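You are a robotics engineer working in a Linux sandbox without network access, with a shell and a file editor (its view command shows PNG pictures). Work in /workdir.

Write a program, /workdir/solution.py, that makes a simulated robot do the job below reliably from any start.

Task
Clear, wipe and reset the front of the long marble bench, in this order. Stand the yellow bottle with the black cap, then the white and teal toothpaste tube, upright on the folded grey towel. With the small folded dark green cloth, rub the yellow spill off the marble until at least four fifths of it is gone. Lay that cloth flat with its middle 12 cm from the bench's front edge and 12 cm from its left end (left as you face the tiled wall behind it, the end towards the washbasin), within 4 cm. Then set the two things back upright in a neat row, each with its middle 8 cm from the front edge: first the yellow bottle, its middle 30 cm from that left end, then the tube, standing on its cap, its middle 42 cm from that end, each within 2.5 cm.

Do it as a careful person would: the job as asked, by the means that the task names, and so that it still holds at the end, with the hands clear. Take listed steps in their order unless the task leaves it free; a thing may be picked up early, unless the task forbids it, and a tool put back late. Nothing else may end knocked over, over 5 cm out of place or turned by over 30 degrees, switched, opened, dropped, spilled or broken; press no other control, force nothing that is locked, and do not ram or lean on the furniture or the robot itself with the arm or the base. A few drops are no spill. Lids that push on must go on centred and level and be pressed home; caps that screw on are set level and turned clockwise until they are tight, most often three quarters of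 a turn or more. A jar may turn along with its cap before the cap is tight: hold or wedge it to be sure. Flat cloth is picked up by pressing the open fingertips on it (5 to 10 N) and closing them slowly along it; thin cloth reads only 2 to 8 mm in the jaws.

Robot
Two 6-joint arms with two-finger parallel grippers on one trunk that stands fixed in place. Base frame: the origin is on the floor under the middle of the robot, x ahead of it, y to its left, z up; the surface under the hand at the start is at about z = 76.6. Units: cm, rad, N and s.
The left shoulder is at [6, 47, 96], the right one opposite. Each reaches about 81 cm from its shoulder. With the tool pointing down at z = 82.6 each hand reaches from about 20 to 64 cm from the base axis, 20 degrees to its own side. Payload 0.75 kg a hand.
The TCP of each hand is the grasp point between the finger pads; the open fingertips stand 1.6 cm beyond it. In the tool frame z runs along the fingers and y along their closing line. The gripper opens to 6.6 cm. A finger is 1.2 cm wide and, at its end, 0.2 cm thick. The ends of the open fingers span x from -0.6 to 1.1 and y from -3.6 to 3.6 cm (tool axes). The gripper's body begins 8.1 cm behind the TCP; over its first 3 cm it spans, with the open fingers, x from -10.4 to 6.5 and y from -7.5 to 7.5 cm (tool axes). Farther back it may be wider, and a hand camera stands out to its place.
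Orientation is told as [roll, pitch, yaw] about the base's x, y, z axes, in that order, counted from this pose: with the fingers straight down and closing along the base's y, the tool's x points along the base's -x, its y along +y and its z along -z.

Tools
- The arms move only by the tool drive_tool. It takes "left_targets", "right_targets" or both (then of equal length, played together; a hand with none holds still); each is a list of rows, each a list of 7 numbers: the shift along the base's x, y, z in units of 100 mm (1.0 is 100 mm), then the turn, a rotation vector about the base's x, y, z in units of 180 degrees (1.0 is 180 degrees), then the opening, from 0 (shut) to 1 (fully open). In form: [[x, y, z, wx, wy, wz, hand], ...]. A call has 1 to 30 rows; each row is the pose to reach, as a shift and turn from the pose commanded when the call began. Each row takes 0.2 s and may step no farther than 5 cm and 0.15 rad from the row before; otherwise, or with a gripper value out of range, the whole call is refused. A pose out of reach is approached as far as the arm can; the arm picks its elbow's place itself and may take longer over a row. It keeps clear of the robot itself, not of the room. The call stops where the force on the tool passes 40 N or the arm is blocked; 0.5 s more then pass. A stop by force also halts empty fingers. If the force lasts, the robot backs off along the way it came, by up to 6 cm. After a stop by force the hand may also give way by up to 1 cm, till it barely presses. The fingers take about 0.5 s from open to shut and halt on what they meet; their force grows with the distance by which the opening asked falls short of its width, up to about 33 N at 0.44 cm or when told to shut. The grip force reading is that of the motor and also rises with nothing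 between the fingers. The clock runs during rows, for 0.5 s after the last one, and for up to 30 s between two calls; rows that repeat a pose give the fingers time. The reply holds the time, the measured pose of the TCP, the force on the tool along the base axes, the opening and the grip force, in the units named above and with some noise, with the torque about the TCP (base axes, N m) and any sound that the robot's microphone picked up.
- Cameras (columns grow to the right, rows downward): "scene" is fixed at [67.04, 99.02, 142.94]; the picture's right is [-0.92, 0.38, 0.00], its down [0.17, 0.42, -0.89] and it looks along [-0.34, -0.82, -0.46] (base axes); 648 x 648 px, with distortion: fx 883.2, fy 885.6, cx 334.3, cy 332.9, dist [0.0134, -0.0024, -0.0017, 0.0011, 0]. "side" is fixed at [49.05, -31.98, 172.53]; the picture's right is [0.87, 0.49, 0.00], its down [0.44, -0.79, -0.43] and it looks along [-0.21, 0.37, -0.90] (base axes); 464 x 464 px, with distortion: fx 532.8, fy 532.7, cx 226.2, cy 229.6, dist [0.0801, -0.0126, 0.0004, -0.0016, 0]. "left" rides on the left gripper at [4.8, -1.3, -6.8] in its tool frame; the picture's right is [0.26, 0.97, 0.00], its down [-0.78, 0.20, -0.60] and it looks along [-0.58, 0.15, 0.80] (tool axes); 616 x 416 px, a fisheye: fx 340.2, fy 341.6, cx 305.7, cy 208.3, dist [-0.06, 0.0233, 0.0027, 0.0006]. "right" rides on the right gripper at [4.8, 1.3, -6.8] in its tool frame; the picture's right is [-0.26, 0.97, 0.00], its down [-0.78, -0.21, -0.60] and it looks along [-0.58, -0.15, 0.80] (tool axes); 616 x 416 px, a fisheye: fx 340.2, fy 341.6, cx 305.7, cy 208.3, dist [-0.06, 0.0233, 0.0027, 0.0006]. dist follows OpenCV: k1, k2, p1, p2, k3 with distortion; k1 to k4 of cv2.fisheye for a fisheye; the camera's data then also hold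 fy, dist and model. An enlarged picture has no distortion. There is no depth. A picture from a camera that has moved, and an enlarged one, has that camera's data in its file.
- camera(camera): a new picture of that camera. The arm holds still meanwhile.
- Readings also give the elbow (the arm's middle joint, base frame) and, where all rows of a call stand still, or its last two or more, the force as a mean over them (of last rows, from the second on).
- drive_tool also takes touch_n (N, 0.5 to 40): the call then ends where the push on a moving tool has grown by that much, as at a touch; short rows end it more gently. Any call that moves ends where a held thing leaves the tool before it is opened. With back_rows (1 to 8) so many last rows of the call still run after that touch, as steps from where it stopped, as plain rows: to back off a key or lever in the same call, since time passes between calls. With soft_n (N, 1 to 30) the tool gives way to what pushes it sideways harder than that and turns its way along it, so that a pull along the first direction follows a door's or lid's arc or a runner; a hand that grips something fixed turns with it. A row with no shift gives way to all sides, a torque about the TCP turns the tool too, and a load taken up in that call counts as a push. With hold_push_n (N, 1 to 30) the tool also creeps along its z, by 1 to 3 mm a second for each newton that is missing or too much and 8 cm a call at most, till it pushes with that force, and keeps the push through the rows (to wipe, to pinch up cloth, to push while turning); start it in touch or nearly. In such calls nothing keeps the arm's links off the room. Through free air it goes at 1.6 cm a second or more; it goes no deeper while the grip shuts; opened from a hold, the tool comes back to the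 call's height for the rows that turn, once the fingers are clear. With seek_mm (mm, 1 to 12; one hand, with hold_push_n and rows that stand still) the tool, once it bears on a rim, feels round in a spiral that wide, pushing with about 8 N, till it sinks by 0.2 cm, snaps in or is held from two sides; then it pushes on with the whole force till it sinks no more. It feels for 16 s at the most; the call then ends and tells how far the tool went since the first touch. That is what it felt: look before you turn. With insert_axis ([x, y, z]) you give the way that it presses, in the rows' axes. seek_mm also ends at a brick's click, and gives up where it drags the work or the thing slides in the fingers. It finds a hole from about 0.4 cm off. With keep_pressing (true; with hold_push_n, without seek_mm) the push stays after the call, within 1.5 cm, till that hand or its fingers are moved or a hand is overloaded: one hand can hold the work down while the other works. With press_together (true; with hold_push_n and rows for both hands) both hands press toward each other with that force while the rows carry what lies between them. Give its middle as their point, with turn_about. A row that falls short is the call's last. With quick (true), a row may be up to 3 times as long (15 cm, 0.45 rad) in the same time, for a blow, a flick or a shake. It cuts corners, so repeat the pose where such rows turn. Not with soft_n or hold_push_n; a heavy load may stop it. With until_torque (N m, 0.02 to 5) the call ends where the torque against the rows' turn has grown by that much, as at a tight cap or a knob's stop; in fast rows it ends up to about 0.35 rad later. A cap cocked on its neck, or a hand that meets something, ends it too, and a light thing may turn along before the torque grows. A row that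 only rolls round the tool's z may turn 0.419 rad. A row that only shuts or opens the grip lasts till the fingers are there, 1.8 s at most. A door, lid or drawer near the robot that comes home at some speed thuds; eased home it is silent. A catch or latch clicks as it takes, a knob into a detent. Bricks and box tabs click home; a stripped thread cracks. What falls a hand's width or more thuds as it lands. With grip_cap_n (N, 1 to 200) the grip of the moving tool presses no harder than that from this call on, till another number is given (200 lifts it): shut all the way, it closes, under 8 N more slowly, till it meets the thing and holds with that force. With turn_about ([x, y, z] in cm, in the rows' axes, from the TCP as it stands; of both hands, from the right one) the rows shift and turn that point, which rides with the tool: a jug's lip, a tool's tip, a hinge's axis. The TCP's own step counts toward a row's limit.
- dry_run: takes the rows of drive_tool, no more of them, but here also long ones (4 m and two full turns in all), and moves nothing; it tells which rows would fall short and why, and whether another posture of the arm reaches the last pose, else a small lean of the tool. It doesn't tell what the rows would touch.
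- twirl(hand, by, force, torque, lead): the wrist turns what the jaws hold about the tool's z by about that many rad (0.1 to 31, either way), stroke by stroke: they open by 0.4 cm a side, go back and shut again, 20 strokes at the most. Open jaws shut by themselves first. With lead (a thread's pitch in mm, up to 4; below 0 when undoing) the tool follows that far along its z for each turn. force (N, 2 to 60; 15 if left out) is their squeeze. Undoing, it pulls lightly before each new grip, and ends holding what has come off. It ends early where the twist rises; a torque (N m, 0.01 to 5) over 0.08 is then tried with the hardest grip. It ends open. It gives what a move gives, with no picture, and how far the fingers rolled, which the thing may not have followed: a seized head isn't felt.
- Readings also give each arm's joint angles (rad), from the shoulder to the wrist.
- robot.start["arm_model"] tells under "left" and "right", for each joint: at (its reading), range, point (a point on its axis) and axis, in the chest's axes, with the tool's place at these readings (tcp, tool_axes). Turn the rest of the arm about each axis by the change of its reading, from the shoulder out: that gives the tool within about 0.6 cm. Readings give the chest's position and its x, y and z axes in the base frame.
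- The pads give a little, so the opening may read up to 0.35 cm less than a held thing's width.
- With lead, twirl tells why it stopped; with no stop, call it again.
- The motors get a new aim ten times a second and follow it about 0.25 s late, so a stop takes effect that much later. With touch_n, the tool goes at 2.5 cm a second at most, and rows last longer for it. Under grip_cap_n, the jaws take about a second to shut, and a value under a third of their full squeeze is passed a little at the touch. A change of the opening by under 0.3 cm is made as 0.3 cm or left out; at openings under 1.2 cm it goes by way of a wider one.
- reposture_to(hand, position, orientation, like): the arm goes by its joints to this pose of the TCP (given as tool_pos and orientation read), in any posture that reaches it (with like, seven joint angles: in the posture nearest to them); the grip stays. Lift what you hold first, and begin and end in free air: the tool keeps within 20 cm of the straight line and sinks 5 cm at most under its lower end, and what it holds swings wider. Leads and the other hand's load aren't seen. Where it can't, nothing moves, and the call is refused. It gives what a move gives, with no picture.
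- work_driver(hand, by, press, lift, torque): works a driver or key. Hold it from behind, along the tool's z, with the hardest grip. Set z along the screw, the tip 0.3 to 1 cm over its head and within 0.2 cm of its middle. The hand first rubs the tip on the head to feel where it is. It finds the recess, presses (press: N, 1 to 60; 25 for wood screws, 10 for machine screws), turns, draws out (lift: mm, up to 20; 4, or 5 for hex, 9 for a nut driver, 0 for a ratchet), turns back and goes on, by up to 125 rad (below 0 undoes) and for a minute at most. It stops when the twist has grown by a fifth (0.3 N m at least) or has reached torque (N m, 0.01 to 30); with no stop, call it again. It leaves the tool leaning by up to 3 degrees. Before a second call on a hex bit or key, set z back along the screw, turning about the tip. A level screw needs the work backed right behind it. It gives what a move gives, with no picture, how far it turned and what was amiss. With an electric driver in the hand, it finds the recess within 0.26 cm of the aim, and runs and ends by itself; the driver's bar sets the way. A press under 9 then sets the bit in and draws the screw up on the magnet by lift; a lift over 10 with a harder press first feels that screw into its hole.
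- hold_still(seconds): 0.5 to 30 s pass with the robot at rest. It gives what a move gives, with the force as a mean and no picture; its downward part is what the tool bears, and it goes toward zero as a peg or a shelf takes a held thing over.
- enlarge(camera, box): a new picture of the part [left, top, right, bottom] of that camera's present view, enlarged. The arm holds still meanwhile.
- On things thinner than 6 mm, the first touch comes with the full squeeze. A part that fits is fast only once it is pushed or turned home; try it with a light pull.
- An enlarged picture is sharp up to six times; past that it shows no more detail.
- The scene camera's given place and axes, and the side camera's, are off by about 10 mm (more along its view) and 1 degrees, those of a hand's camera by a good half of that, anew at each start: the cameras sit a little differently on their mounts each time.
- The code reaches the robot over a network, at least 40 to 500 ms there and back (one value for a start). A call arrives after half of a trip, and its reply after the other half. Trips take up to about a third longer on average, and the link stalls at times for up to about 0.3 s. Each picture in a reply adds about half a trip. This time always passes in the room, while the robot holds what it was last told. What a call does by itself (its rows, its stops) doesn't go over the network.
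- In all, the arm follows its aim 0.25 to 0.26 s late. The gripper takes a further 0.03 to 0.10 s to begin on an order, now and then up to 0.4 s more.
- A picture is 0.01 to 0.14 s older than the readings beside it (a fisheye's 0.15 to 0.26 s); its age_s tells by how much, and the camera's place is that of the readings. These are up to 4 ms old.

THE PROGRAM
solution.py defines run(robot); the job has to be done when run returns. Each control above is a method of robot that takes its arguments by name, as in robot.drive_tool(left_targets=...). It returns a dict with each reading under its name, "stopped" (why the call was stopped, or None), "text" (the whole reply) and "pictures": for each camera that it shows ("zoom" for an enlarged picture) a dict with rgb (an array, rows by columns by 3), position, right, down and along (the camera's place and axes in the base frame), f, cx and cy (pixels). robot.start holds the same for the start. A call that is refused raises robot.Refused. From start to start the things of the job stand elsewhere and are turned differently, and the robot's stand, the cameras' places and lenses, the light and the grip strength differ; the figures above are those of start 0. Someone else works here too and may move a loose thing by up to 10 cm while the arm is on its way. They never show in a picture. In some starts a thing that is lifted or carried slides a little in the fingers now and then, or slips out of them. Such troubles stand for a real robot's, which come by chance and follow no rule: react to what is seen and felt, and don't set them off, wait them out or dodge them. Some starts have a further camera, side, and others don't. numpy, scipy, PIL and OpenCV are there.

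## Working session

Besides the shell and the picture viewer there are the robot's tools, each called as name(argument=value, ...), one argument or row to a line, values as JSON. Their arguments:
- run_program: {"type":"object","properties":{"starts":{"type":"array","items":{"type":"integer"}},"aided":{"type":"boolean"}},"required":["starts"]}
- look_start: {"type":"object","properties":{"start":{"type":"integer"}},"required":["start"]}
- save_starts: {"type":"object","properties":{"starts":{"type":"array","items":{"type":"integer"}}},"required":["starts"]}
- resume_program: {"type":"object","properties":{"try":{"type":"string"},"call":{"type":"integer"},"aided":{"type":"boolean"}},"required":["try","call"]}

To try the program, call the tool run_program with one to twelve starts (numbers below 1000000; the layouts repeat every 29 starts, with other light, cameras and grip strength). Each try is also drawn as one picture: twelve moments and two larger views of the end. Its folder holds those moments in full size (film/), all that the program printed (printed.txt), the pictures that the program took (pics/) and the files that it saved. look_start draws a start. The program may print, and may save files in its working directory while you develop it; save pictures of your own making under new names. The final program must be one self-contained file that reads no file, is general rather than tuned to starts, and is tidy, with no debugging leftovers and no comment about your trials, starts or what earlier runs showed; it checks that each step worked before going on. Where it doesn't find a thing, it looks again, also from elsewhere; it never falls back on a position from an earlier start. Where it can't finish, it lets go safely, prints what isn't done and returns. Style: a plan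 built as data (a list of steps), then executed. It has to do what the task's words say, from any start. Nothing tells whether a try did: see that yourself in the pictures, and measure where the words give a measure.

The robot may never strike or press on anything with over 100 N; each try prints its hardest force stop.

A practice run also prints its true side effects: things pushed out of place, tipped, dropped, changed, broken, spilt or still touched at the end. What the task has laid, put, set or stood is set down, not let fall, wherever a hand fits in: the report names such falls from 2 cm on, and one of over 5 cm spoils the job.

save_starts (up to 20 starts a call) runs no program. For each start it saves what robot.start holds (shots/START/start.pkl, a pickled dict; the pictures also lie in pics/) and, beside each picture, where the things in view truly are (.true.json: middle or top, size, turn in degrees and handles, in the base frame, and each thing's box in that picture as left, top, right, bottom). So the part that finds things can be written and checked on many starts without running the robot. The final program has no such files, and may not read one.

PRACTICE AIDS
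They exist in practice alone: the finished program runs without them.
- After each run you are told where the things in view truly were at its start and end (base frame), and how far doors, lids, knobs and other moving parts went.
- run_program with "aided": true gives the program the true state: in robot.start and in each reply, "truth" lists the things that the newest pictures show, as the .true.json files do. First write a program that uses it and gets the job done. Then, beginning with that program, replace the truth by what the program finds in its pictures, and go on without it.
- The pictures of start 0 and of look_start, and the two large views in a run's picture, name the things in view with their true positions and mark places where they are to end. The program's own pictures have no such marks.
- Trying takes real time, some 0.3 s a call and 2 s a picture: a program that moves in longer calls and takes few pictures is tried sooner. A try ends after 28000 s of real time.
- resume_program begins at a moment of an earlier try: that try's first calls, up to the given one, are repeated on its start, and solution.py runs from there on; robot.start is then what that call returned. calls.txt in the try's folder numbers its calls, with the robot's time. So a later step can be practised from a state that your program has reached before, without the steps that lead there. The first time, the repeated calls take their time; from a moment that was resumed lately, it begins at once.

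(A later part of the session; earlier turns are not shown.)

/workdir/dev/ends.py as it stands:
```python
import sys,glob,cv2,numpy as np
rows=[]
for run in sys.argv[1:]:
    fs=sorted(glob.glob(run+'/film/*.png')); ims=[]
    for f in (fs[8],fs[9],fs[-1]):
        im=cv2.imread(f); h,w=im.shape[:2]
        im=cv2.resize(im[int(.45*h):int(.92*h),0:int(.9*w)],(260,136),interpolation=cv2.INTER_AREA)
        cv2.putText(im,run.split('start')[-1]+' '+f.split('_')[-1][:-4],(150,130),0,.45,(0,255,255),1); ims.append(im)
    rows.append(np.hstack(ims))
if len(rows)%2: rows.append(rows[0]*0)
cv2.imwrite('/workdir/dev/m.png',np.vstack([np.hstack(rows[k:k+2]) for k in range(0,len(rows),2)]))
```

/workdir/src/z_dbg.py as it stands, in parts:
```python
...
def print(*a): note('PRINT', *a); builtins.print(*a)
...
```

View /workdir/dev/m.png

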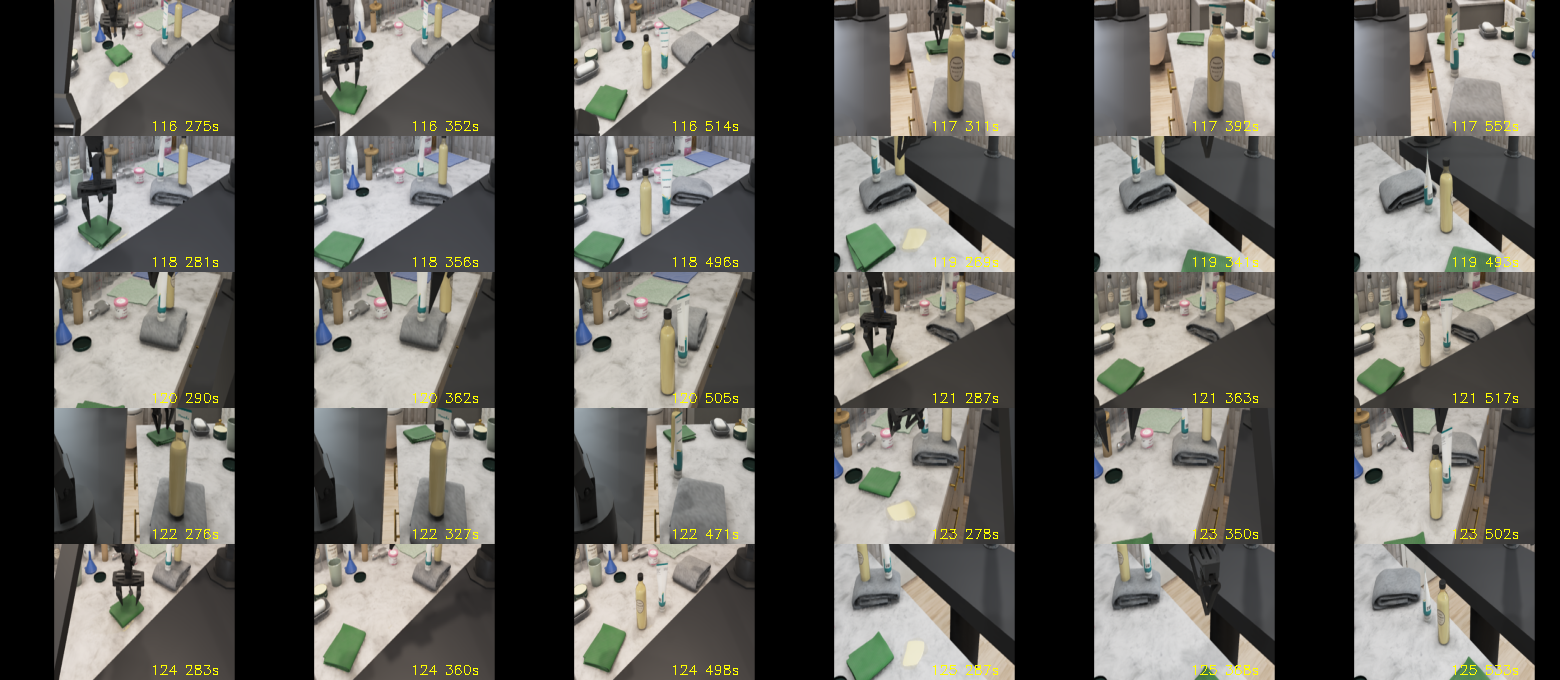

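run_program(
  starts=[29010,58011,87012,116013,145014,174015,203016,232017,261018,290019],
)

```text
start 29010: the program ran to its end; ended at 452 s after 223 calls; force stops 0; side effects: none; picture: runs/021_start29010/film.png
truly, at the start (base frame, cm): hand wash bottle middle [38.0, 12.0, 85.0], turned 0.0 degrees; folded hand towel middle [35.8, -30.8, 79.3], turned 82.0 degrees; toothpaste tube middle [38.0, -6.0, 84.8], turned 0.0 degrees; folded cleaning cloth middle [51.0, -6.0, 77.6], turned 0.0 degrees; front of the bench top [36.0, -35.0, 76.6], turned 0.0 degrees; bottle cap middle [38.0, 12.0, 93.0], turned 0.0 degrees; lid middle [60.0, -29.0, 81.4], turned -90.0 degrees; face cream jar middle [60.0, -29.0, 79.1], turned -90.0 degrees; lid of the wax tin middle [64.0, -5.0, 77.0], turned 0.0 degrees; bar of soap middle [58.0, 23.0, 79.0], turned -90.0 degrees; soap dish middle [58.0, 23.0, 77.8], turned -90.0 degrees
truly, at the end (base frame, cm): hand wash bottle middle [31.2, 2.0, 85.0], turned -49.0 degrees; folded hand towel middle [35.8, -30.9, 79.3], turned 83.0 degrees; toothpaste tube middle [31.2, -10.0, 84.8], turned 54.0 degrees; folded cleaning cloth middle [36.6, 18.4, 77.6], turned 30.0 degrees; bottle cap middle [31.2, 2.0, 93.0], turned -49.0 degrees; lid middle [60.0, -29.0, 81.4], turned -90.0 degrees
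truly, parts that move: top centre drawer slides from 0 (shut) to 420 (open) mm: 0 at the start, 0 to 0 on the way, 0 at the end; top left drawer slides from 0 (shut) to 420 (open) mm: 0 at the start, 0 to 0 on the way, 0 at the end; spray bottle trigger turns from 0 (shut) to 20 (open) degrees: -0 at the start, -0 to -0 on the way, -0 at the end; soap pump slides from 0 (shut) to 13 (open) mm: -0 at the start, -0 to -0 on the way, -0 at the end
The job is done.

start 58011: the program ran to its end; ended at 496 s after 275 calls; force stops 0; side effects: none; picture: runs/021_start58011/film.png
truly, at the start (base frame, cm): hand wash bottle middle [40.0, 18.1, 85.0], turned 36.0 degrees; folded hand towel middle [36.5, -30.2, 79.3], turned -98.0 degrees; toothpaste tube middle [38.0, -1.0, 84.8], turned 0.0 degrees; folded cleaning cloth middle [51.0, -1.0, 77.6], turned 0.0 degrees; front of the bench top [36.0, -30.0, 76.6], turned 0.0 degrees; bottle cap middle [40.0, 18.1, 93.0], turned 36.0 degrees; bar of soap middle [58.0, 28.0, 79.0], turned -90.0 degrees; soap dish middle [58.0, 28.0, 77.8], turned -90.0 degrees; open tin of marble wax middle [67.5, 22.5, 78.1], turned -90.0 degrees; rinsing beaker middle [70.0, 12.0, 81.0], turned 0.0 degrees; top left drawer middle [45.1, 13.4, 62.8], slid to 0.0 (shut 0.0, open 42.0); lid middle [60.0, -24.0, 81.4], turned -90.0 degrees
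truly, at the end (base frame, cm): hand wash bottle middle [31.2, 7.4, 85.0], turned -86.0 degrees; folded hand towel middle [36.5, -30.2, 79.3], turned -98.0 degrees; toothpaste tube middle [31.0, -4.7, 84.8], turned 56.0 degrees; folded cleaning cloth middle [36.0, 24.8, 77.6], turned 20.0 degrees; front of the bench top [36.0, -30.0, 76.6], turned 0.0 degrees; bottle cap middle [31.2, 7.4, 93.0], turned -86.0 degrees
truly, parts that move: top left drawer slides from 0 (shut) to 420 (open) mm: 0 at the start, 0 to 0 on the way, 0 at the end; top centre drawer slides from 0 (shut) to 420 (open) mm: 0 at the start, 0 to 0 on the way, 0 at the end; soap pump slides from 0 (shut) to 13 (open) mm: -0 at the start, -0 to -0 on the way, -0 at the end; middle left drawer slides from 0 (shut) to 420 (open) mm: 0 at the start, 0 to 0 on the way, 0 at the end; spray bottle trigger turns from 0 (shut) to 20 (open) degrees: -0 at the start, -0 to -0 on the way, -0 at the end
The job is done.

start 87012: the program ran to its end; ended at 525 s after 266 calls; force stops 0; side effects: none; picture: runs/021_start87012/film.png
truly, at the start (base frame, cm): hand wash bottle middle [39.9, 21.9, 85.0], turned 174.0 degrees; folded hand towel middle [36.1, -25.9, 79.3], turned 166.0 degrees; toothpaste tube middle [38.1, 2.9, 84.8], turned 59.0 degrees; folded cleaning cloth middle [51.0, 4.0, 77.6], turned 0.0 degrees; front of the bench top [36.0, -25.0, 76.6], turned 0.0 degrees; bottle cap middle [39.9, 21.9, 93.0], turned 174.0 degrees; lid middle [60.0, -19.0, 81.4], turned -90.0 degrees; face cream jar middle [60.0, -19.0, 79.1], turned -90.0 degrees; bar of soap middle [58.0, 33.0, 79.0], turned -90.0 degrees; soap dish middle [58.0, 33.0, 77.8], turned -90.0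 degrees; lid of the wax tin middle [64.0, 5.0, 77.0], turned 0.0 degrees; open tin of marble wax middle [67.5, 27.5, 78.1], turned -90.0 degrees; rinsing beaker middle [70.0, 17.0, 81.0], turned 0.0 degrees; top centre drawer middle [45.2, -25.0, 62.7], slid to 0.0 (shut 0.0, open 42.0)
truly, at the end (base frame, cm): hand wash bottle middle [31.1, 11.6, 85.0], turned 131.0 degrees; folded hand towel middle [36.1, -25.9, 79.3], turned 166.0 degrees; toothpaste tube middle [31.3, 0.3, 84.8], turned 63.0 degrees; folded cleaning cloth middle [35.5, 29.1, 77.6], turned 19.0 degrees; bottle cap middle [31.1, 11.6, 93.0], turned 131.0 degrees; bar of soap middle [58.0, 33.0, 79.0], turned -90.0 degrees
truly, parts that move: top centre drawer slides from 0 (shut) to 420 (open) mm: 0 at the start, 0 to 0 on the way, 0 at the end; top left drawer slides from 0 (shut) to 420 (open) mm: 0 at the start, 0 to 0 on the way, 0 at the end; soap pump slides from 0 (shut) to 13 (open) mm: -0 at the start, -0 to -0 on the way, -0 at the end; spray bottle trigger turns from 0 (shut) to 20 (open) degrees: -0 at the start, -0 to -0 on the way, -0 at the end; middle left drawer slides from 0 (shut) to 420 (open) mm: 0 at the start, 0 to 0 on the way, 0 at the end
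The job is done.

start 116013: the program ran to its end; ended at 487 s after 267 calls; force stops 0; side effects: none; picture: runs/021_start116013/film.png
truly, at the start (base frame, cm): hand wash bottle middle [36.4, 18.6, 85.0], turned -133.0 degrees; folded hand towel middle [34.1, -28.6, 79.3], turned 120.0 degrees; toothpaste tube middle [37.1, -1.9, 84.8], turned -63.0 degrees; folded cleaning cloth middle [51.0, -1.0, 77.6], turned 0.0 degrees; front of the bench top [36.0, -30.0, 76.6], turned 0.0 degrees; bottle cap middle [36.4, 18.6, 93.0], turned -133.0 degrees; bar of soap middle [58.0, 28.0, 79.0], turned -90.0 degrees; soap dish middle [58.0, 28.0, 77.8], turned -90.0 degrees; lid middle [60.0, -24.0, 81.4], turned -90.0 degrees; face cream jar middle [60.0, -24.0, 79.1], turned -90.0 degrees; open tin of marble wax middle [67.5, 22.5, 78.1], turned -90.0 degrees; lid of the wax tin middle [64.0, 0.0, 77.0], turned 0.0 degrees; rinsing beaker middle [70.0, 12.0, 81.0], turned 0.0 degrees; top left drawer middle [45.1, 13.4, 62.8], slid to 0.0 (shut 0.0, open 42.0); basin plug middle [71.0, 32.0, 78.1], turned 0.0 degrees
truly, at the end (base frame, cm): hand wash bottle middle [31.1, 7.3, 85.0], turned 80.0 degrees; folded hand towel middle [34.1, -28.6, 79.3], turned 119.0 degrees; toothpaste tube middle [30.6, -4.4, 84.8], turned -120.0 degrees; folded cleaning cloth middle [35.4, 25.2, 77.6], turned 15.0 degrees; bottle cap middle [31.1, 7.3, 93.0], turned 80.0 degrees
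truly, parts that move: top left drawer slides from 0 (shut) to 420 (open) mm: 0 at the start, 0 to 0 on the way, 0 at the end; top centre drawer slides from 0 (shut) to 420 (open) mm: 0 at the start, 0 to 0 on the way, 0 at the end; soap pump slides from 0 (shut) to 13 (open) mm: -0 at the start, -0 to -0 on the way, -0 at the end; spray bottle trigger turns from 0 (shut) to 20 (open) degrees: -0 at the start, -0 to -0 on the way, -0 at the end; middle left drawer slides from 0 (shut) to 420 (open) mm: 0 at the start, 0 to 0 on the way, 0 at the end
The job is done.

start 145014: the program ran to its end; ended at 558 s after 267 calls; force stops 0; side effects: none; picture: runs/021_start145014/film.png
truly, at the start (base frame, cm): hand wash bottle middle [43.0, 18.2, 85.0], turned -169.0 degrees; folded hand towel middle [41.9, -24.5, 79.3], turned 0.0 degrees; toothpaste tube middle [44.3, -1.6, 84.8], turned -89.0 degrees; folded cleaning cloth middle [56.0, -1.0, 77.6], turned 0.0 degrees; front of the bench top [41.0, -30.0, 76.6], turned 0.0 degrees; bottle cap middle [43.0, 18.2, 93.0], turned -169.0 degrees; bar of soap middle [63.0, 28.0, 79.0], turned -90.0 degrees; soap dish middle [63.0, 28.0, 77.8], turned -90.0 degrees; lid middle [65.0, -24.0, 81.4], turned -90.0 degrees; face cream jar middle [65.0, -24.0, 79.1], turned -90.0 degrees; top left drawer middle [50.1, 13.4, 62.8], slid to 0.0 (shut 0.0, open 42.0); open tin of marble wax middle [72.5, 22.5, 78.1], turned -90.0 degrees
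truly, at the end (base frame, cm): hand wash bottle middle [35.9, 7.2, 85.0], turned -164.0 degrees; folded hand towel middle [41.9, -24.5, 79.3], turned 0.0 degrees; toothpaste tube middle [35.9, -5.3, 84.8], turned -122.0 degrees; folded cleaning cloth middle [41.0, 25.1, 77.6], turned 21.0 degrees; front of the bench top [41.0, -30.0, 76.6], turned 0.0 degrees; bottle cap middle [35.9, 7.2, 93.0], turned -164.0 degrees
truly, parts that move: top left drawer slides from 0 (shut) to 420 (open) mm: 0 at the start, 0 to 0 on the way, 0 at the end; top centre drawer slides from 0 (shut) to 420 (open) mm: 0 at the start, 0 to 0 on the way, 0 at the end; spray bottle trigger turns from 0 (shut) to 20 (open) degrees: -0 at the start, -0 to -0 on the way, -0 at the end; soap pump slides from 0 (shut) to 13 (open) mm: -0 at the start, -0 to -0 on the way, -0 at the end
The job is done.

start 174015: the program ran to its end; ended at 491 s after 269 calls; force stops 0; side effects: none; picture: runs/021_start174015/film.png
truly, at the start (base frame, cm): hand wash bottle middle [36.2, 22.9, 85.0], turned -111.0 degrees; folded hand towel middle [34.4, -28.0, 79.3], turned 61.0 degrees; toothpaste tube middle [36.0, 3.7, 84.8], turned 27.0 degrees; folded cleaning cloth middle [51.0, 4.0, 77.6], turned 0.0 degrees; front of the bench top [36.0, -25.0, 76.6], turned 0.0 degrees; bottle cap middle [36.2, 22.9, 93.0], turned -111.0 degrees; lid middle [60.0, -19.0, 81.4], turned -90.0 degrees; face cream jar middle [60.0, -19.0, 79.1], turned -90.0 degrees; lid of the wax tin middle [64.0, 5.0, 77.0], turned 0.0 degrees; top centre drawer middle [45.2, -25.0, 62.7], slid to 0.0 (shut 0.0, open 42.0)
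truly, at the end (base frame, cm): hand wash bottle middle [31.3, 12.2, 85.0], turned -77.0 degrees; folded hand towel middle [34.4, -28.0, 79.3], turned 61.0 degrees; toothpaste tube middle [31.0, 0.1, 84.8], turned 59.0 degrees; folded cleaning cloth middle [35.4, 29.9, 77.6], turned 25.0 degrees; bottle cap middle [31.3, 12.2, 93.0], turned -77.0 degrees; bar of soap middle [58.0, 33.0, 79.0], turned -90.0 degrees
truly, parts that move: top centre drawer slides from 0 (shut) to 420 (open) mm: 0 at the start, 0 to 0 on the way, 0 at the end; top left drawer slides from 0 (shut) to 420 (open) mm: 0 at the start, 0 to 0 on the way, 0 at the end; soap pump slides from 0 (shut) to 13 (open) mm: -0 at the start, -0 to -0 on the way, -0 at the end; spray bottle trigger turns from 0 (shut) to 20 (open) degrees: -0 at the start, -0 to -0 on the way, -0 at the end
The job is done.

start 203016: the program ran to its end; ended at 541 s after 266 calls; force stops 0; side effects: none; picture: runs/021_start203016/film.png
truly, at the start (base frame, cm): hand wash bottle middle [38.0, 17.0, 85.0], turned 0.0 degrees; folded hand towel middle [33.6, -29.6, 79.3], turned -64.0 degrees; toothpaste tube middle [38.6, -1.7, 84.8], turned 68.0 degrees; folded cleaning cloth middle [50.6, 4.0, 77.6], turned 78.0 degrees; front of the bench top [36.0, -30.0, 76.6], turned 0.0 degrees; bottle cap middle [38.0, 17.0, 93.0], turned 0.0 degrees; lid middle [60.0, -24.0, 81.4], turned -90.0 degrees; bar of soap middle [58.0, 28.0, 79.0], turned -90.0 degrees; soap dish middle [58.0, 28.0, 77.8], turned -90.0 degrees; face cream jar middle [60.0, -24.0, 79.1], turned -90.0 degrees; lid of the wax tin middle [64.0, 0.0, 77.0], turned 0.0 degrees; top left drawer middle [45.1, 13.4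, 62.8], slid to 0.0 (shut 0.0, open 42.0); open tin of marble wax middle [67.5, 22.5, 78.1], turned -90.0 degrees; rinsing beaker middle [70.0, 12.0, 81.0], turned 0.0 degrees
truly, at the end (base frame, cm): hand wash bottle middle [30.9, 7.1, 85.0], turned -134.0 degrees; folded hand towel middle [33.5, -29.8, 79.3], turned -64.0 degrees; toothpaste tube middle [30.8, -4.8, 84.8], turned 59.0 degrees; folded cleaning cloth middle [35.3, 24.9, 77.6], turned 124.0 degrees; bottle cap middle [30.9, 7.1, 93.0], turned -134.0 degrees
truly, parts that move: top left drawer slides from 0 (shut) to 420 (open) mm: 0 at the start, 0 to 0 on the way, 0 at the end; top centre drawer slides from 0 (shut) to 420 (open) mm: 0 at the start, 0 to 0 on the way, 0 at the end; soap pump slides from 0 (shut) to 13 (open) mm: -0 at the start, -0 to -0 on the way, -0 at the end; spray bottle trigger turns from 0 (shut) to 20 (open) degrees: -0 at the start, -0 to -0 on the way, -0 at the end; middle left drawer slides from 0 (shut) to 420 (open) mm: 0 at the start, 0 to 0 on the way, 0 at the end
The job is done.

start 232017: the program ran to its end; ended at 494 s after 273 calls; force stops 0; side effects: none; picture: runs/021_start232017/film.png
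truly, at the start (base frame, cm): hand wash bottle middle [41.4, 23.2, 85.0], turned -77.0 degrees; folded hand towel middle [41.6, -21.5, 79.3], turned 87.0 degrees; toothpaste tube middle [42.1, 2.0, 84.8], turned 38.0 degrees; folded cleaning cloth middle [56.0, 4.0, 77.6], turned 0.0 degrees; front of the bench top [41.0, -25.0, 76.6], turned 0.0 degrees; bottle cap middle [41.4, 23.2, 93.0], turned -77.0 degrees; bar of soap middle [63.0, 33.0, 79.0], turned -90.0 degrees
truly, at the end (base frame, cm): hand wash bottle middle [36.0, 11.9, 85.0], turned -82.0 degrees; folded hand towel middle [41.6, -21.5, 79.3], turned 87.0 degrees; toothpaste tube middle [35.9, 0.0, 84.8], turned 57.0 degrees; folded cleaning cloth middle [40.3, 29.8, 77.6], turned 28.0 degrees; bottle cap middle [36.0, 11.9, 93.0], turned -82.0 degrees
truly, parts that move: top centre drawer slides from 0 (shut) to 420 (open) mm: 0 at the start, 0 to 0 on the way, 0 at the end; top left drawer slides from 0 (shut) to 420 (open) mm: 0 at the start, 0 to 0 on the way, 0 at the end; spray bottle trigger turns from 0 (shut) to 20 (open) degrees: -0 at the start, -0 to -0 on the way, -0 at the end
The job is done.

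start 261018: the program ran to its end; ended at 478 s after 269 calls; force stops 0; side effects: none; picture: runs/021_start261018/film.png
truly, at the start (base frame, cm): hand wash bottle middle [43.0, 22.0, 85.0], turned 0.0 degrees; folded hand towel middle [41.9, -19.8, 79.3], turned -115.0 degrees; toothpaste tube middle [43.0, 4.0, 84.8], turned 0.0 degrees; folded cleaning cloth middle [56.0, 4.0, 77.6], turned 0.0 degrees; front of the bench top [41.0, -25.0, 76.6], turned 0.0 degrees; bottle cap middle [43.0, 22.0, 93.0], turned 0.0 degrees; lid middle [65.0, -19.0, 81.4], turned -90.0 degrees; bar of soap middle [63.0, 33.0, 79.0], turned -90.0 degrees; face cream jar middle [65.0, -19.0, 79.1], turned -90.0 degrees; soap dish middle [63.0, 33.0, 77.8], turned -90.0 degrees; lid of the wax tin middle [69.0, 5.0, 77.0], turned 0.0 degrees
truly, at the end (base frame, cm): hand wash bottle middle [36.0, 12.4, 85.0], turned 54.0 degrees; folded hand towel middle [41.9, -19.9, 79.3], turned -115.0 degrees; toothpaste tube middle [36.3, 0.6, 84.8], turned 56.0 degrees; folded cleaning cloth middle [40.6, 30.1, 77.6], turned 28.0 degrees; bottle cap middle [36.0, 12.4, 93.0], turned 54.0 degrees
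truly, parts that move: top centre drawer slides from 0 (shut) to 420 (open) mm: 0 at the start, 0 to 0 on the way, 0 at the end; top left drawer slides from 0 (shut) to 420 (open) mm: 0 at the start, 0 to 0 on the way, 0 at the end; spray bottle trigger turns from 0 (shut) to 20 (open) degrees: -0 at the start, -0 to -0 on the way, -0 at the end; middle left drawer slides from 0 (shut) to 420 (open) mm: 0 at the start, 0 to 0 on the way, 0 at the end; soap pump slides from 0 (shut) to 13 (open) mm: -0 at the start, -0 to -0 on the way, -0 at the end
The job is done.

start 290019: the program ran to its end; ended at 506 s after 274 calls; force stops 0; side effects: none; picture: runs/021_start290019/film.png
truly, at the start (base frame, cm): hand wash bottle middle [43.0, 17.0, 85.0], turned 0.0 degrees; folded hand towel middle [45.5, -29.3, 79.3], turned -86.0 degrees; toothpaste tube middle [41.5, -1.8, 84.8], turned 116.0 degrees; folded cleaning cloth middle [55.6, 6.2, 77.6], turned 84.0 degrees; front of the bench top [41.0, -30.0, 76.6], turned 0.0 degrees; bottle cap middle [43.0, 17.0, 93.0], turned 0.0 degrees; lid middle [65.0, -24.0, 81.4], turned -90.0 degrees; face cream jar middle [65.0, -24.0, 79.1], turned -90.0 degrees
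truly, at the end (base frame, cm): hand wash bottle middle [36.0, 8.1, 85.0], turned -111.0 degrees; folded hand towel middle [45.4, -29.4, 79.3], turned -86.0 degrees; toothpaste tube middle [35.8, -4.4, 84.8], turned 53.0 degrees; folded cleaning cloth middle [40.2, 24.7, 77.6], turned 126.0 degrees; bottle cap middle [36.0, 8.1, 93.0], turned -111.0 degrees
truly, parts that move: top centre drawer slides from 0 (shut) to 420 (open) mm: 0 at the start, 0 to 0 on the way, 0 at the end; top left drawer slides from 0 (shut) to 420 (open) mm: 0 at the start, 0 to 0 on the way, 0 at the end; spray bottle trigger turns from 0 (shut) to 20 (open) degrees: -0 at the start, -0 to -0 on the way, -0 at the end; middle left drawer slides from 0 (shut) to 420 (open) mm: 0 at the start, 0 to 0 on the way, 0 at the end
The job is done.
```

```bash
cd /workdir && python dev/ends.py runs/021_start* && cp dev/m.png dev/ends_021.png
```

```text
(no output)
```

View /workdir/dev/ends_021.png

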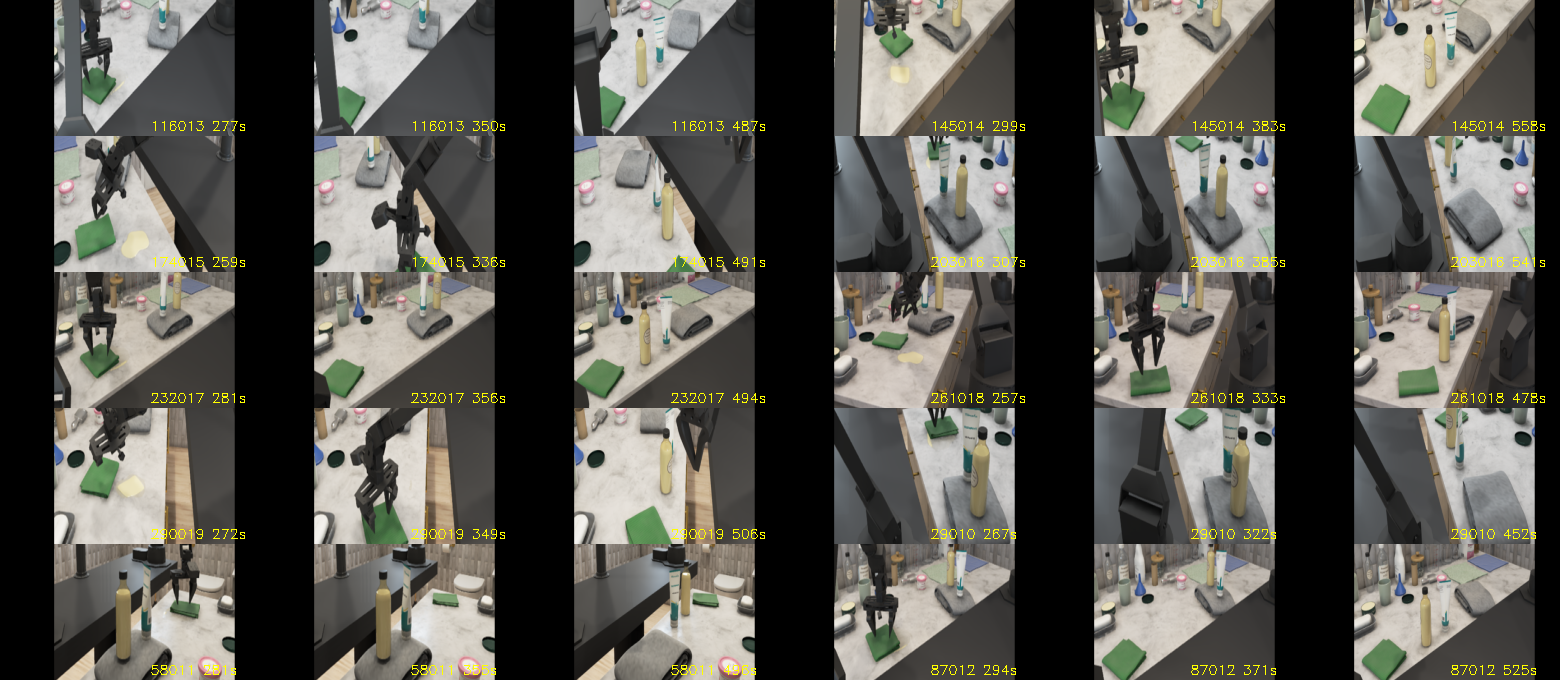

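```bash
cd /workdir && cmp solution.py old/final_v1.py && wc -l solution.py && grep -n "open(\|np.load\|pickle\|truth" solution.py | head; ls runs | tail -5
```

```text
1454 solution.py
021_start261018
021_start290019
021_start29010
021_start58011
021_start87012
```

run_program(
  starts=[319020,348021,377022,406023,435024,464025,493026,522027,551028,580000],
)

```text
start 319020: the program ran to its end; ended at 480 s after 267 calls; force stops 0; side effects: none; picture: runs/022_start319020/film.png
truly, at the start (base frame, cm): hand wash bottle middle [38.7, 22.7, 85.0], turned -84.0 degrees; folded hand towel middle [38.8, -16.8, 79.3], turned 14.0 degrees; toothpaste tube middle [38.8, 3.6, 84.8], turned 88.0 degrees; folded cleaning cloth middle [51.0, 4.0, 77.6], turned 0.0 degrees; front of the bench top [36.0, -25.0, 76.6], turned 0.0 degrees; bottle cap middle [38.7, 22.7, 93.0], turned -84.0 degrees; lid middle [60.0, -19.0, 81.4], turned -90.0 degrees; bar of soap middle [58.0, 33.0, 79.0], turned -90.0 degrees; face cream jar middle [60.0, -19.0, 79.1], turned -90.0 degrees; soap dish middle [58.0, 33.0, 77.8], turned -90.0 degrees; lid of the wax tin middle [64.0, 5.0, 77.0], turned 0.0 degrees; open tin of marble wax middle [67.5, 27.5, 78.1], turned -90.0 degrees; rinsing beaker middle [70.0, 17.0, 81.0], turned 0.0 degrees; top left drawer middle [45.1, 18.4, 62.8], slid to 0.0 (shut 0.0, open 42.0)
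truly, at the end (base frame, cm): hand wash bottle middle [31.0, 11.9, 85.0], turned -111.0 degrees; folded hand towel middle [38.8, -16.8, 79.3], turned 14.0 degrees; toothpaste tube middle [31.4, 0.2, 84.8], turned 63.0 degrees; folded cleaning cloth middle [35.4, 29.8, 77.6], turned 51.0 degrees; front of the bench top [36.0, -25.0, 76.6], turned 0.0 degrees; bottle cap middle [31.0, 11.9, 93.0], turned -111.0 degrees
truly, parts that move: top left drawer slides from 0 (shut) to 420 (open) mm: 0 at the start, 0 to 0 on the way, 0 at the end; top centre drawer slides from 0 (shut) to 420 (open) mm: 0 at the start, 0 to 0 on the way, 0 at the end; soap pump slides from 0 (shut) to 13 (open) mm: -0 at the start, -0 to -0 on the way, -0 at the end; spray bottle trigger turns from 0 (shut) to 20 (open) degrees: -0 at the start, -0 to -0 on the way, -0 at the end
The job is done.

start 348021: the program ran to its end; ended at 560 s after 271 calls; force stops 0; side effects: none; picture: runs/022_start348021/film.png
truly, at the start (base frame, cm): hand wash bottle middle [39.7, 18.9, 85.0], turned -21.0 degrees; folded hand towel middle [34.6, -32.6, 79.3], turned -118.0 degrees; toothpaste tube middle [38.1, -1.9, 84.8], turned -18.0 degrees; folded cleaning cloth middle [51.1, 5.0, 77.6], turned 98.0 degrees; front of the bench top [36.0, -30.0, 76.6], turned 0.0 degrees; bottle cap middle [39.7, 18.9, 93.0], turned -21.0 degrees; lid middle [60.0, -24.0, 81.4], turned -90.0 degrees; bar of soap middle [58.0, 28.0, 79.0], turned -90.0 degrees; face cream jar middle [60.0, -24.0, 79.1], turned -90.0 degrees; soap dish middle [58.0, 28.0, 77.8], turned -90.0 degrees; lid of the wax tin middle [64.0, 0.0, 77.0], turned 0.0 degrees; top left drawer middle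 [45.1, 13.4, 62.8], slid to 0.0 (shut 0.0, open 42.0); open tin of marble wax middle [67.5, 22.5, 78.1], turned -90.0 degrees; rinsing beaker middle [70.0, 12.0, 81.0], turned 0.0 degrees
truly, at the end (base frame, cm): hand wash bottle middle [31.0, 7.1, 85.0], turned -117.0 degrees; folded hand towel middle [34.6, -32.6, 79.3], turned -118.0 degrees; toothpaste tube middle [31.3, -4.7, 84.8], turned 57.0 degrees; folded cleaning cloth middle [35.2, 24.4, 77.6], turned 147.0 degrees; bottle cap middle [31.0, 7.1, 93.0], turned -117.0 degrees
truly, parts that move: top left drawer slides from 0 (shut) to 420 (open) mm: 0 at the start, 0 to 0 on the way, 0 at the end; top centre drawer slides from 0 (shut) to 420 (open) mm: 0 at the start, 0 to 0 on the way, 0 at the end; soap pump slides from 0 (shut) to 13 (open) mm: -0 at the start, -0 to -0 on the way, -0 at the end; spray bottle trigger turns from 0 (shut) to 20 (open) degrees: -0 at the start, -0 to -0 on the way, -0 at the end; middle left drawer slides from 0 (shut) to 420 (open) mm: 0 at the start, 0 to 0 on the way, 0 at the end
The job is done.

start 377022: the program ran to its end; ended at 517 s after 271 calls; force stops 0; side effects: none; picture: runs/022_start377022/film.png
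truly, at the start (base frame, cm): hand wash bottle middle [40.2, 18.7, 85.0], turned 88.0 degrees; folded hand towel middle [35.4, -28.8, 79.3], turned 21.0 degrees; toothpaste tube middle [39.3, -2.9, 84.8], turned 47.0 degrees; folded cleaning cloth middle [51.4, -3.0, 77.6], turned 92.0 degrees; front of the bench top [36.0, -30.0, 76.6], turned 0.0 degrees; bottle cap middle [40.2, 18.7, 93.0], turned 88.0 degrees; lid middle [60.0, -24.0, 81.4], turned -90.0 degrees; face cream jar middle [60.0, -24.0, 79.1], turned -90.0 degrees; lid of the wax tin middle [64.0, 0.0, 77.0], turned 0.0 degrees; bar of soap middle [58.0, 28.0, 79.0], turned -90.0 degrees; soap dish middle [58.0, 28.0, 77.8], turned -90.0 degrees
truly, at the end (base frame, cm): hand wash bottle middle [31.2, 7.2, 85.0], turned -15.0 degrees; folded hand towel middle [35.4, -28.8, 79.3], turned 20.0 degrees; toothpaste tube middle [31.3, -5.1, 84.8], turned 62.0 degrees; folded cleaning cloth middle [35.5, 25.1, 77.6], turned 113.0 degrees; front of the bench top [36.0, -30.0, 76.6], turned 0.0 degrees; bottle cap middle [31.2, 7.2, 93.0], turned -15.0 degrees
truly, parts that move: top centre drawer slides from 0 (shut) to 420 (open) mm: 0 at the start, 0 to 0 on the way, 0 at the end; top left drawer slides from 0 (shut) to 420 (open) mm: 0 at the start, 0 to 0 on the way, 0 at the end; soap pump slides from 0 (shut) to 13 (open) mm: -0 at the start, -0 to -0 on the way, -0 at the end; spray bottle trigger turns from 0 (shut) to 20 (open) degrees: -0 at the start, -0 to -0 on the way, -0 at the end
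The job is done.

start 406023: the program ran to its end; ended at 558 s after 267 calls; force stops 0; side effects: none; picture: runs/022_start406023/film.png
truly, at the start (base frame, cm): hand wash bottle middle [38.4, 18.0, 85.0], turned 128.0 degrees; folded hand towel middle [36.5, -30.1, 79.3], turned -62.0 degrees; toothpaste tube middle [36.7, -2.5, 84.8], turned 61.0 degrees; folded cleaning cloth middle [51.0, -1.0, 77.6], turned 0.0 degrees; front of the bench top [36.0, -30.0, 76.6], turned 0.0 degrees; bottle cap middle [38.4, 18.0, 93.0], turned 128.0 degrees; bar of soap middle [58.0, 28.0, 79.0], turned -90.0 degrees; soap dish middle [58.0, 28.0, 77.8], turned -90.0 degrees; lid middle [60.0, -24.0, 81.4], turned -90.0 degrees
truly, at the end (base frame, cm): hand wash bottle middle [31.1, 7.3, 85.0], turned -6.0 degrees; folded hand towel middle [36.5, -30.1, 79.3], turned -62.0 degrees; toothpaste tube middle [31.1, -4.6, 84.8], turned 59.0 degrees; folded cleaning cloth middle [35.4, 24.7, 77.6], turned 11.0 degrees; bottle cap middle [31.1, 7.3, 93.0], turned -6.0 degrees
truly, parts that move: top centre drawer slides from 0 (shut) to 420 (open) mm: 0 at the start, 0 to 0 on the way, 0 at the end; top left drawer slides from 0 (shut) to 420 (open) mm: 0 at the start, 0 to 0 on the way, 0 at the end; soap pump slides from 0 (shut) to 13 (open) mm: -0 at the start, -0 to -0 on the way, -0 at the end; spray bottle trigger turns from 0 (shut) to 20 (open) degrees: -0 at the start, -0 to -0 on the way, -0 at the end
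The job is done.

start 435024: the program ran to its end; ended at 599 s after 299 calls; force stops 0; side effects: none; picture: runs/022_start435024/film.png
truly, at the start (base frame, cm): hand wash bottle middle [36.9, 18.9, 85.0], turned 156.0 degrees; folded hand towel middle [36.5, -29.8, 79.3], turned 168.0 degrees; toothpaste tube middle [36.2, -1.4, 84.8], turned 104.0 degrees; folded cleaning cloth middle [51.6, -1.8, 77.6], turned 92.0 degrees; front of the bench top [36.0, -30.0, 76.6], turned 0.0 degrees; bottle cap middle [36.9, 18.9, 93.0], turned 156.0 degrees; bar of soap middle [58.0, 28.0, 79.0], turned -90.0 degrees; lid middle [60.0, -24.0, 81.4], turned -90.0 degrees; soap dish middle [58.0, 28.0, 77.8], turned -90.0 degrees; face cream jar middle [60.0, -24.0, 79.1], turned -90.0 degrees; lid of the wax tin middle [64.0, 0.0, 77.0], turned 0.0 degrees; open tin of marble wax middle [67.5, 22.5, 78.1], turned -90.0 degrees; rinsing beaker middle [70.0, 12.0, 81.0], turned 0.0 degrees
truly, at the end (base frame, cm): hand wash bottle middle [30.9, 6.7, 85.0], turned -40.0 degrees; folded hand towel middle [36.5, -29.8, 79.3], turned 168.0 degrees; toothpaste tube middle [31.4, -5.1, 84.8], turned 59.0 degrees; folded cleaning cloth middle [35.7, 24.9, 77.6], turned 120.0 degrees; bottle cap middle [30.9, 6.7, 93.0], turned -40.0 degrees
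truly, parts that move: top centre drawer slides from 0 (shut) to 420 (open) mm: 0 at the start, 0 to 0 on the way, 0 at the end; top left drawer slides from 0 (shut) to 420 (open) mm: 0 at the start, 0 to 0 on the way, 0 at the end; soap pump slides from 0 (shut) to 13 (open) mm: -0 at the start, -0 to -0 on the way, -0 at the end; spray bottle trigger turns from 0 (shut) to 20 (open) degrees: -0 at the start, -0 to -0 on the way, -0 at the end
The bottle has slid in the fingers; it is set down for a new grip.
The job is done.

start 464025: the program ran to its end; ended at 493 s after 268 calls; force stops 0; side effects: none; picture: runs/022_start464025/film.png
truly, at the start (base frame, cm): hand wash bottle middle [36.5, 23.8, 85.0], turned -131.0 degrees; folded hand towel middle [34.9, -23.5, 79.3], turned 11.0 degrees; toothpaste tube middle [38.0, 2.5, 84.8], turned -69.0 degrees; folded cleaning cloth middle [49.7, -1.2, 77.6], turned -91.0 degrees; front of the bench top [36.0, -25.0, 76.6], turned 0.0 degrees; bottle cap middle [36.5, 23.8, 93.0], turned -131.0 degrees; bar of soap middle [58.0, 33.0, 79.0], turned -90.0 degrees; soap dish middle [58.0, 33.0, 77.8], turned -90.0 degrees; open tin of marble wax middle [67.5, 27.5, 78.1], turned -90.0 degrees; rinsing beaker middle [70.0, 17.0, 81.0], turned 0.0 degrees; basin plug middle [71.0, 37.0, 78.1], turned 0.0 degrees; lid middle [60.0, -19.0, 81.4], turned -90.0 degrees
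truly, at the end (base frame, cm): hand wash bottle middle [31.1, 11.7, 85.0], turned -119.0 degrees; folded hand towel middle [34.9, -23.5, 79.3], turned 11.0 degrees; toothpaste tube middle [31.1, -0.7, 84.8], turned -115.0 degrees; folded cleaning cloth middle [35.2, 29.4, 77.6], turned -81.0 degrees; front of the bench top [36.0, -25.0, 76.6], turned 0.0 degrees; bottle cap middle [31.1, 11.7, 93.0], turned -119.0 degrees; bar of soap middle [58.0, 33.0, 79.0], turned -90.0 degrees
truly, parts that move: top centre drawer slides from 0 (shut) to 420 (open) mm: 0 at the start, 0 to 0 on the way, 0 at the end; top left drawer slides from 0 (shut) to 420 (open) mm: 0 at the start, 0 to 0 on the way, 0 at the end; soap pump slides from 0 (shut) to 13 (open) mm: -0 at the start, -0 to -0 on the way, -0 at the end; spray bottle trigger turns from 0 (shut) to 20 (open) degrees: -0 at the start, -0 to -0 on the way, -0 at the end
The job is done.

start 493026: the program ran to its end; ended at 580 s after 267 calls; force stops 0; side effects: none; picture: runs/022_start493026/film.png
truly, at the start (base frame, cm): hand wash bottle middle [42.9, 23.5, 85.0], turned 152.0 degrees; folded hand towel middle [39.1, -20.9, 79.3], turned 62.0 degrees; toothpaste tube middle [41.4, 3.6, 84.8], turned -103.0 degrees; folded cleaning cloth middle [56.2, 7.6, 77.6], turned -85.0 degrees; front of the bench top [41.0, -25.0, 76.6], turned 0.0 degrees; bottle cap middle [42.9, 23.5, 93.0], turned 152.0 degrees; bar of soap middle [63.0, 33.0, 79.0], turned -90.0 degrees; soap dish middle [63.0, 33.0, 77.8], turned -90.0 degrees; top left drawer middle [50.1, 18.4, 62.8], slid to 0.0 (shut 0.0, open 42.0)
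truly, at the end (base frame, cm): hand wash bottle middle [36.1, 11.9, 85.0], turned -165.0 degrees; folded hand towel middle [39.1, -20.9, 79.3], turned 62.0 degrees; toothpaste tube middle [35.6, -0.2, 84.8], turned -126.0 degrees; folded cleaning cloth middle [40.2, 29.6, 77.6], turned -54.0 degrees; bottle cap middle [36.1, 11.9, 93.0], turned -165.0 degrees
truly, parts that move: top left drawer slides from 0 (shut) to 420 (open) mm: 0 at the start, 0 to 0 on the way, 0 at the end; top centre drawer slides from 0 (shut) to 420 (open) mm: 0 at the start, 0 to 0 on the way, 0 at the end; spray bottle trigger turns from 0 (shut) to 20 (open) degrees: -0 at the start, -0 to -0 on the way, -0 at the end; middle left drawer slides from 0 (shut) to 420 (open) mm: 0 at the start, 0 to 0 on the way, 0 at the end
The job is done.

start 522027: the program ran to its end; ended at 623 s after 275 calls; force stops 0; side effects: none; picture: runs/022_start522027/film.png
truly, at the start (base frame, cm): hand wash bottle middle [43.4, 18.3, 85.0], turned -83.0 degrees; folded hand towel middle [43.5, -26.2, 79.3], turned -77.0 degrees; toothpaste tube middle [42.8, -2.3, 84.8], turned -139.0 degrees; folded cleaning cloth middle [55.8, 8.0, 77.6], turned 96.0 degrees; front of the bench top [41.0, -30.0, 76.6], turned 0.0 degrees; bottle cap middle [43.4, 18.3, 93.0], turned -83.0 degrees; lid middle [65.0, -24.0, 81.4], turned -90.0 degrees; face cream jar middle [65.0, -24.0, 79.1], turned -90.0 degrees; bar of soap middle [63.0, 28.0, 79.0], turned -90.0 degrees; lid of the wax tin middle [69.0, 0.0, 77.0], turned 0.0 degrees; soap dish middle [63.0, 28.0, 77.8], turned -90.0 degrees
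truly, at the end (base frame, cm): hand wash bottle middle [36.0, 7.6, 85.0], turned 170.0 degrees; folded hand towel middle [43.5, -26.2, 79.3], turned -77.0 degrees; toothpaste tube middle [36.0, -4.1, 84.8], turned -125.0 degrees; folded cleaning cloth middle [40.4, 25.5, 77.6], turned 114.0 degrees; front of the bench top [41.0, -30.0, 76.6], turned 0.0 degrees; bottle cap middle [36.0, 7.6, 93.0], turned 170.0 degrees
truly, parts that move: top centre drawer slides from 0 (shut) to 420 (open) mm: 0 at the start, 0 to 0 on the way, 0 at the end; top left drawer slides from 0 (shut) to 420 (open) mm: 0 at the start, 0 to 0 on the way, 0 at the end; soap pump slides from 0 (shut) to 13 (open) mm: -0 at the start, -0 to -0 on the way, -0 at the end
The job is done.

start 551028: the program ran to its end; ended at 536 s after 272 calls; force stops 0; side effects: none; picture: runs/022_start551028/film.png
truly, at the start (base frame, cm): hand wash bottle middle [36.7, 18.6, 85.0], turned 178.0 degrees; folded hand towel middle [36.9, -34.6, 79.3], turned -103.0 degrees; toothpaste tube middle [36.5, -2.8, 84.8], turned -171.0 degrees; folded cleaning cloth middle [51.0, -1.0, 77.6], turned 0.0 degrees; front of the bench top [36.0, -30.0, 76.6], turned 0.0 degrees; bottle cap middle [36.7, 18.6, 93.0], turned 178.0 degrees; bar of soap middle [58.0, 28.0, 79.0], turned -90.0 degrees; soap dish middle [58.0, 28.0, 77.8], turned -90.0 degrees
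truly, at the end (base frame, cm): hand wash bottle middle [31.5, 7.6, 85.0], turned 51.0 degrees; folded hand towel middle [36.8, -34.7, 79.3], turned -103.0 degrees; toothpaste tube middle [31.1, -4.7, 84.8], turned -123.0 degrees; folded cleaning cloth middle [35.4, 24.6, 77.6], turned 34.0 degrees; bottle cap middle [31.5, 7.6, 93.0], turned 51.0 degrees
truly, parts that move: top centre drawer slides from 0 (shut) to 420 (open) mm: 0 at the start, 0 to 0 on the way, 0 at the end; top left drawer slides from 0 (shut) to 420 (open) mm: 0 at the start, 0 to 0 on the way, 0 at the end; soap pump slides from 0 (shut) to 13 (open) mm: -0 at the start, -0 to -0 on the way, -0 at the end; spray bottle trigger turns from 0 (shut) to 20 (open) degrees: -0 at the start, -0 to -0 on the way, -0 at the end
The job is done.

start 580000: the program ran to its end; ended at 549 s after 263 calls; force stops 0; side effects: none; picture: runs/022_start580000/film.png
truly, at the start (base frame, cm): hand wash bottle middle [37.7, 23.9, 85.0], turned 7.0 degrees; folded hand towel middle [31.9, -23.3, 79.3], turned 86.0 degrees; toothpaste tube middle [37.3, 3.2, 84.8], turned -124.0 degrees; folded cleaning cloth middle [51.0, 4.0, 77.6], turned 0.0 degrees; front of the bench top [36.0, -25.0, 76.6], turned 0.0 degrees; bottle cap middle [37.7, 23.9, 93.0], turned 7.0 degrees; lid middle [60.0, -19.0, 81.4], turned -90.0 degrees; face cream jar middle [60.0, -19.0, 79.1], turned -90.0 degrees; lid of the wax tin middle [64.0, 5.0, 77.0], turned 0.0 degrees
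truly, at the end (base frame, cm): hand wash bottle middle [31.0, 12.2, 85.0], turned 51.0 degrees; folded hand towel middle [32.0, -23.4, 79.3], turned 87.0 degrees; toothpaste tube middle [31.1, 0.3, 84.8], turned -122.0 degrees; folded cleaning cloth middle [35.8, 30.6, 77.6], turned 39.0 degrees; bottle cap middle [31.0, 12.2, 93.0], turned 51.0 degrees
truly, parts that move: top centre drawer slides from 0 (shut) to 420 (open) mm: 0 at the start, 0 to 0 on the way, 0 at the end; top left drawer slides from 0 (shut) to 420 (open) mm: 0 at the start, 0 to 0 on the way, 0 at the end; soap pump slides from 0 (shut) to 13 (open) mm: -0 at the start, -0 to -0 on the way, -0 at the end; spray bottle trigger turns from 0 (shut) to 20 (open) degrees: -0 at the start, -0 to -0 on the way, -0 at the end
The job is done.
```

```bash
cd /workdir && python - <<'E'
import math
R={319020:(36,-25,(31.0,11.9),(31.4,0.2),(35.4,29.8)),
348021:(36,-30,(31.0,7.1),(31.3,-4.7),(35.2,24.4)),
377022:(36,-30,(31.2,7.2),(31.3,-5.1),(35.5,25.1)),
406023:(36,-30,(31.1,7.3),(31.1,-4.6),(35.4,24.7)),
435024:(36,-30,(30.9,6.7),(31.4,-5.1),(35.7,24.9)),
464025:(36,-25,(31.1,11.7),(31.1,-0.7),(35.2,29.4)),
493026:(41,-25,(36.1,11.9),(35.6,-0.2),(40.2,29.6)),
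522027:(41,-30,(36.0,7.6),(36.0,-4.1),(40.4,25.5)),
551028:(36,-30,(31.5,7.6),(31.1,-4.7),(35.4,24.6)),
580000:(36,-25,(31.0,12.2),(31.1,0.3),(35.8,30.6))}
for s,(x,y,b,t,c) in R.items():
    x0,y0=x-13,y+67
    print(s,'bottle %.1f tube %.1f cloth %.1f'%(math.dist(b,(x0+8,y0-30)),math.dist(t,(x0+8,y0-42)),math.dist(c,(x0+12,y0-12))))
E
for d in runs/02[012]_start*; do n=$(grep -v "The job is done" $d/printed.txt | grep -c .); [ $n -gt 0 ] && { echo $d; cat $d/printed.txt; }; done
python dev/ends.py runs/022_start* && cp dev/m.png dev/ends_022.png
```

```text
319020 bottle 0.1 tube 0.4 cloth 0.4
348021 bottle 0.1 tube 0.4 cloth 0.6
377022 bottle 0.3 tube 0.3 cloth 0.5
406023 bottle 0.3 tube 0.4 cloth 0.5
435024 bottle 0.3 tube 0.4 cloth 0.7
464025 bottle 0.3 tube 0.7 cloth 0.6
493026 bottle 0.1 tube 0.4 cloth 0.4
522027 bottle 0.6 tube 0.9 cloth 0.6
551028 bottle 0.8 tube 0.3 cloth 0.6
580000 bottle 0.2 tube 0.3 cloth 1.0
runs/020_start120
Trying to set the tube back: the load slipped out of the right hand.
The job is done.
runs/022_start435024
The bottle has slid in the fingers; it is set down for a new grip.
The job is done.
```

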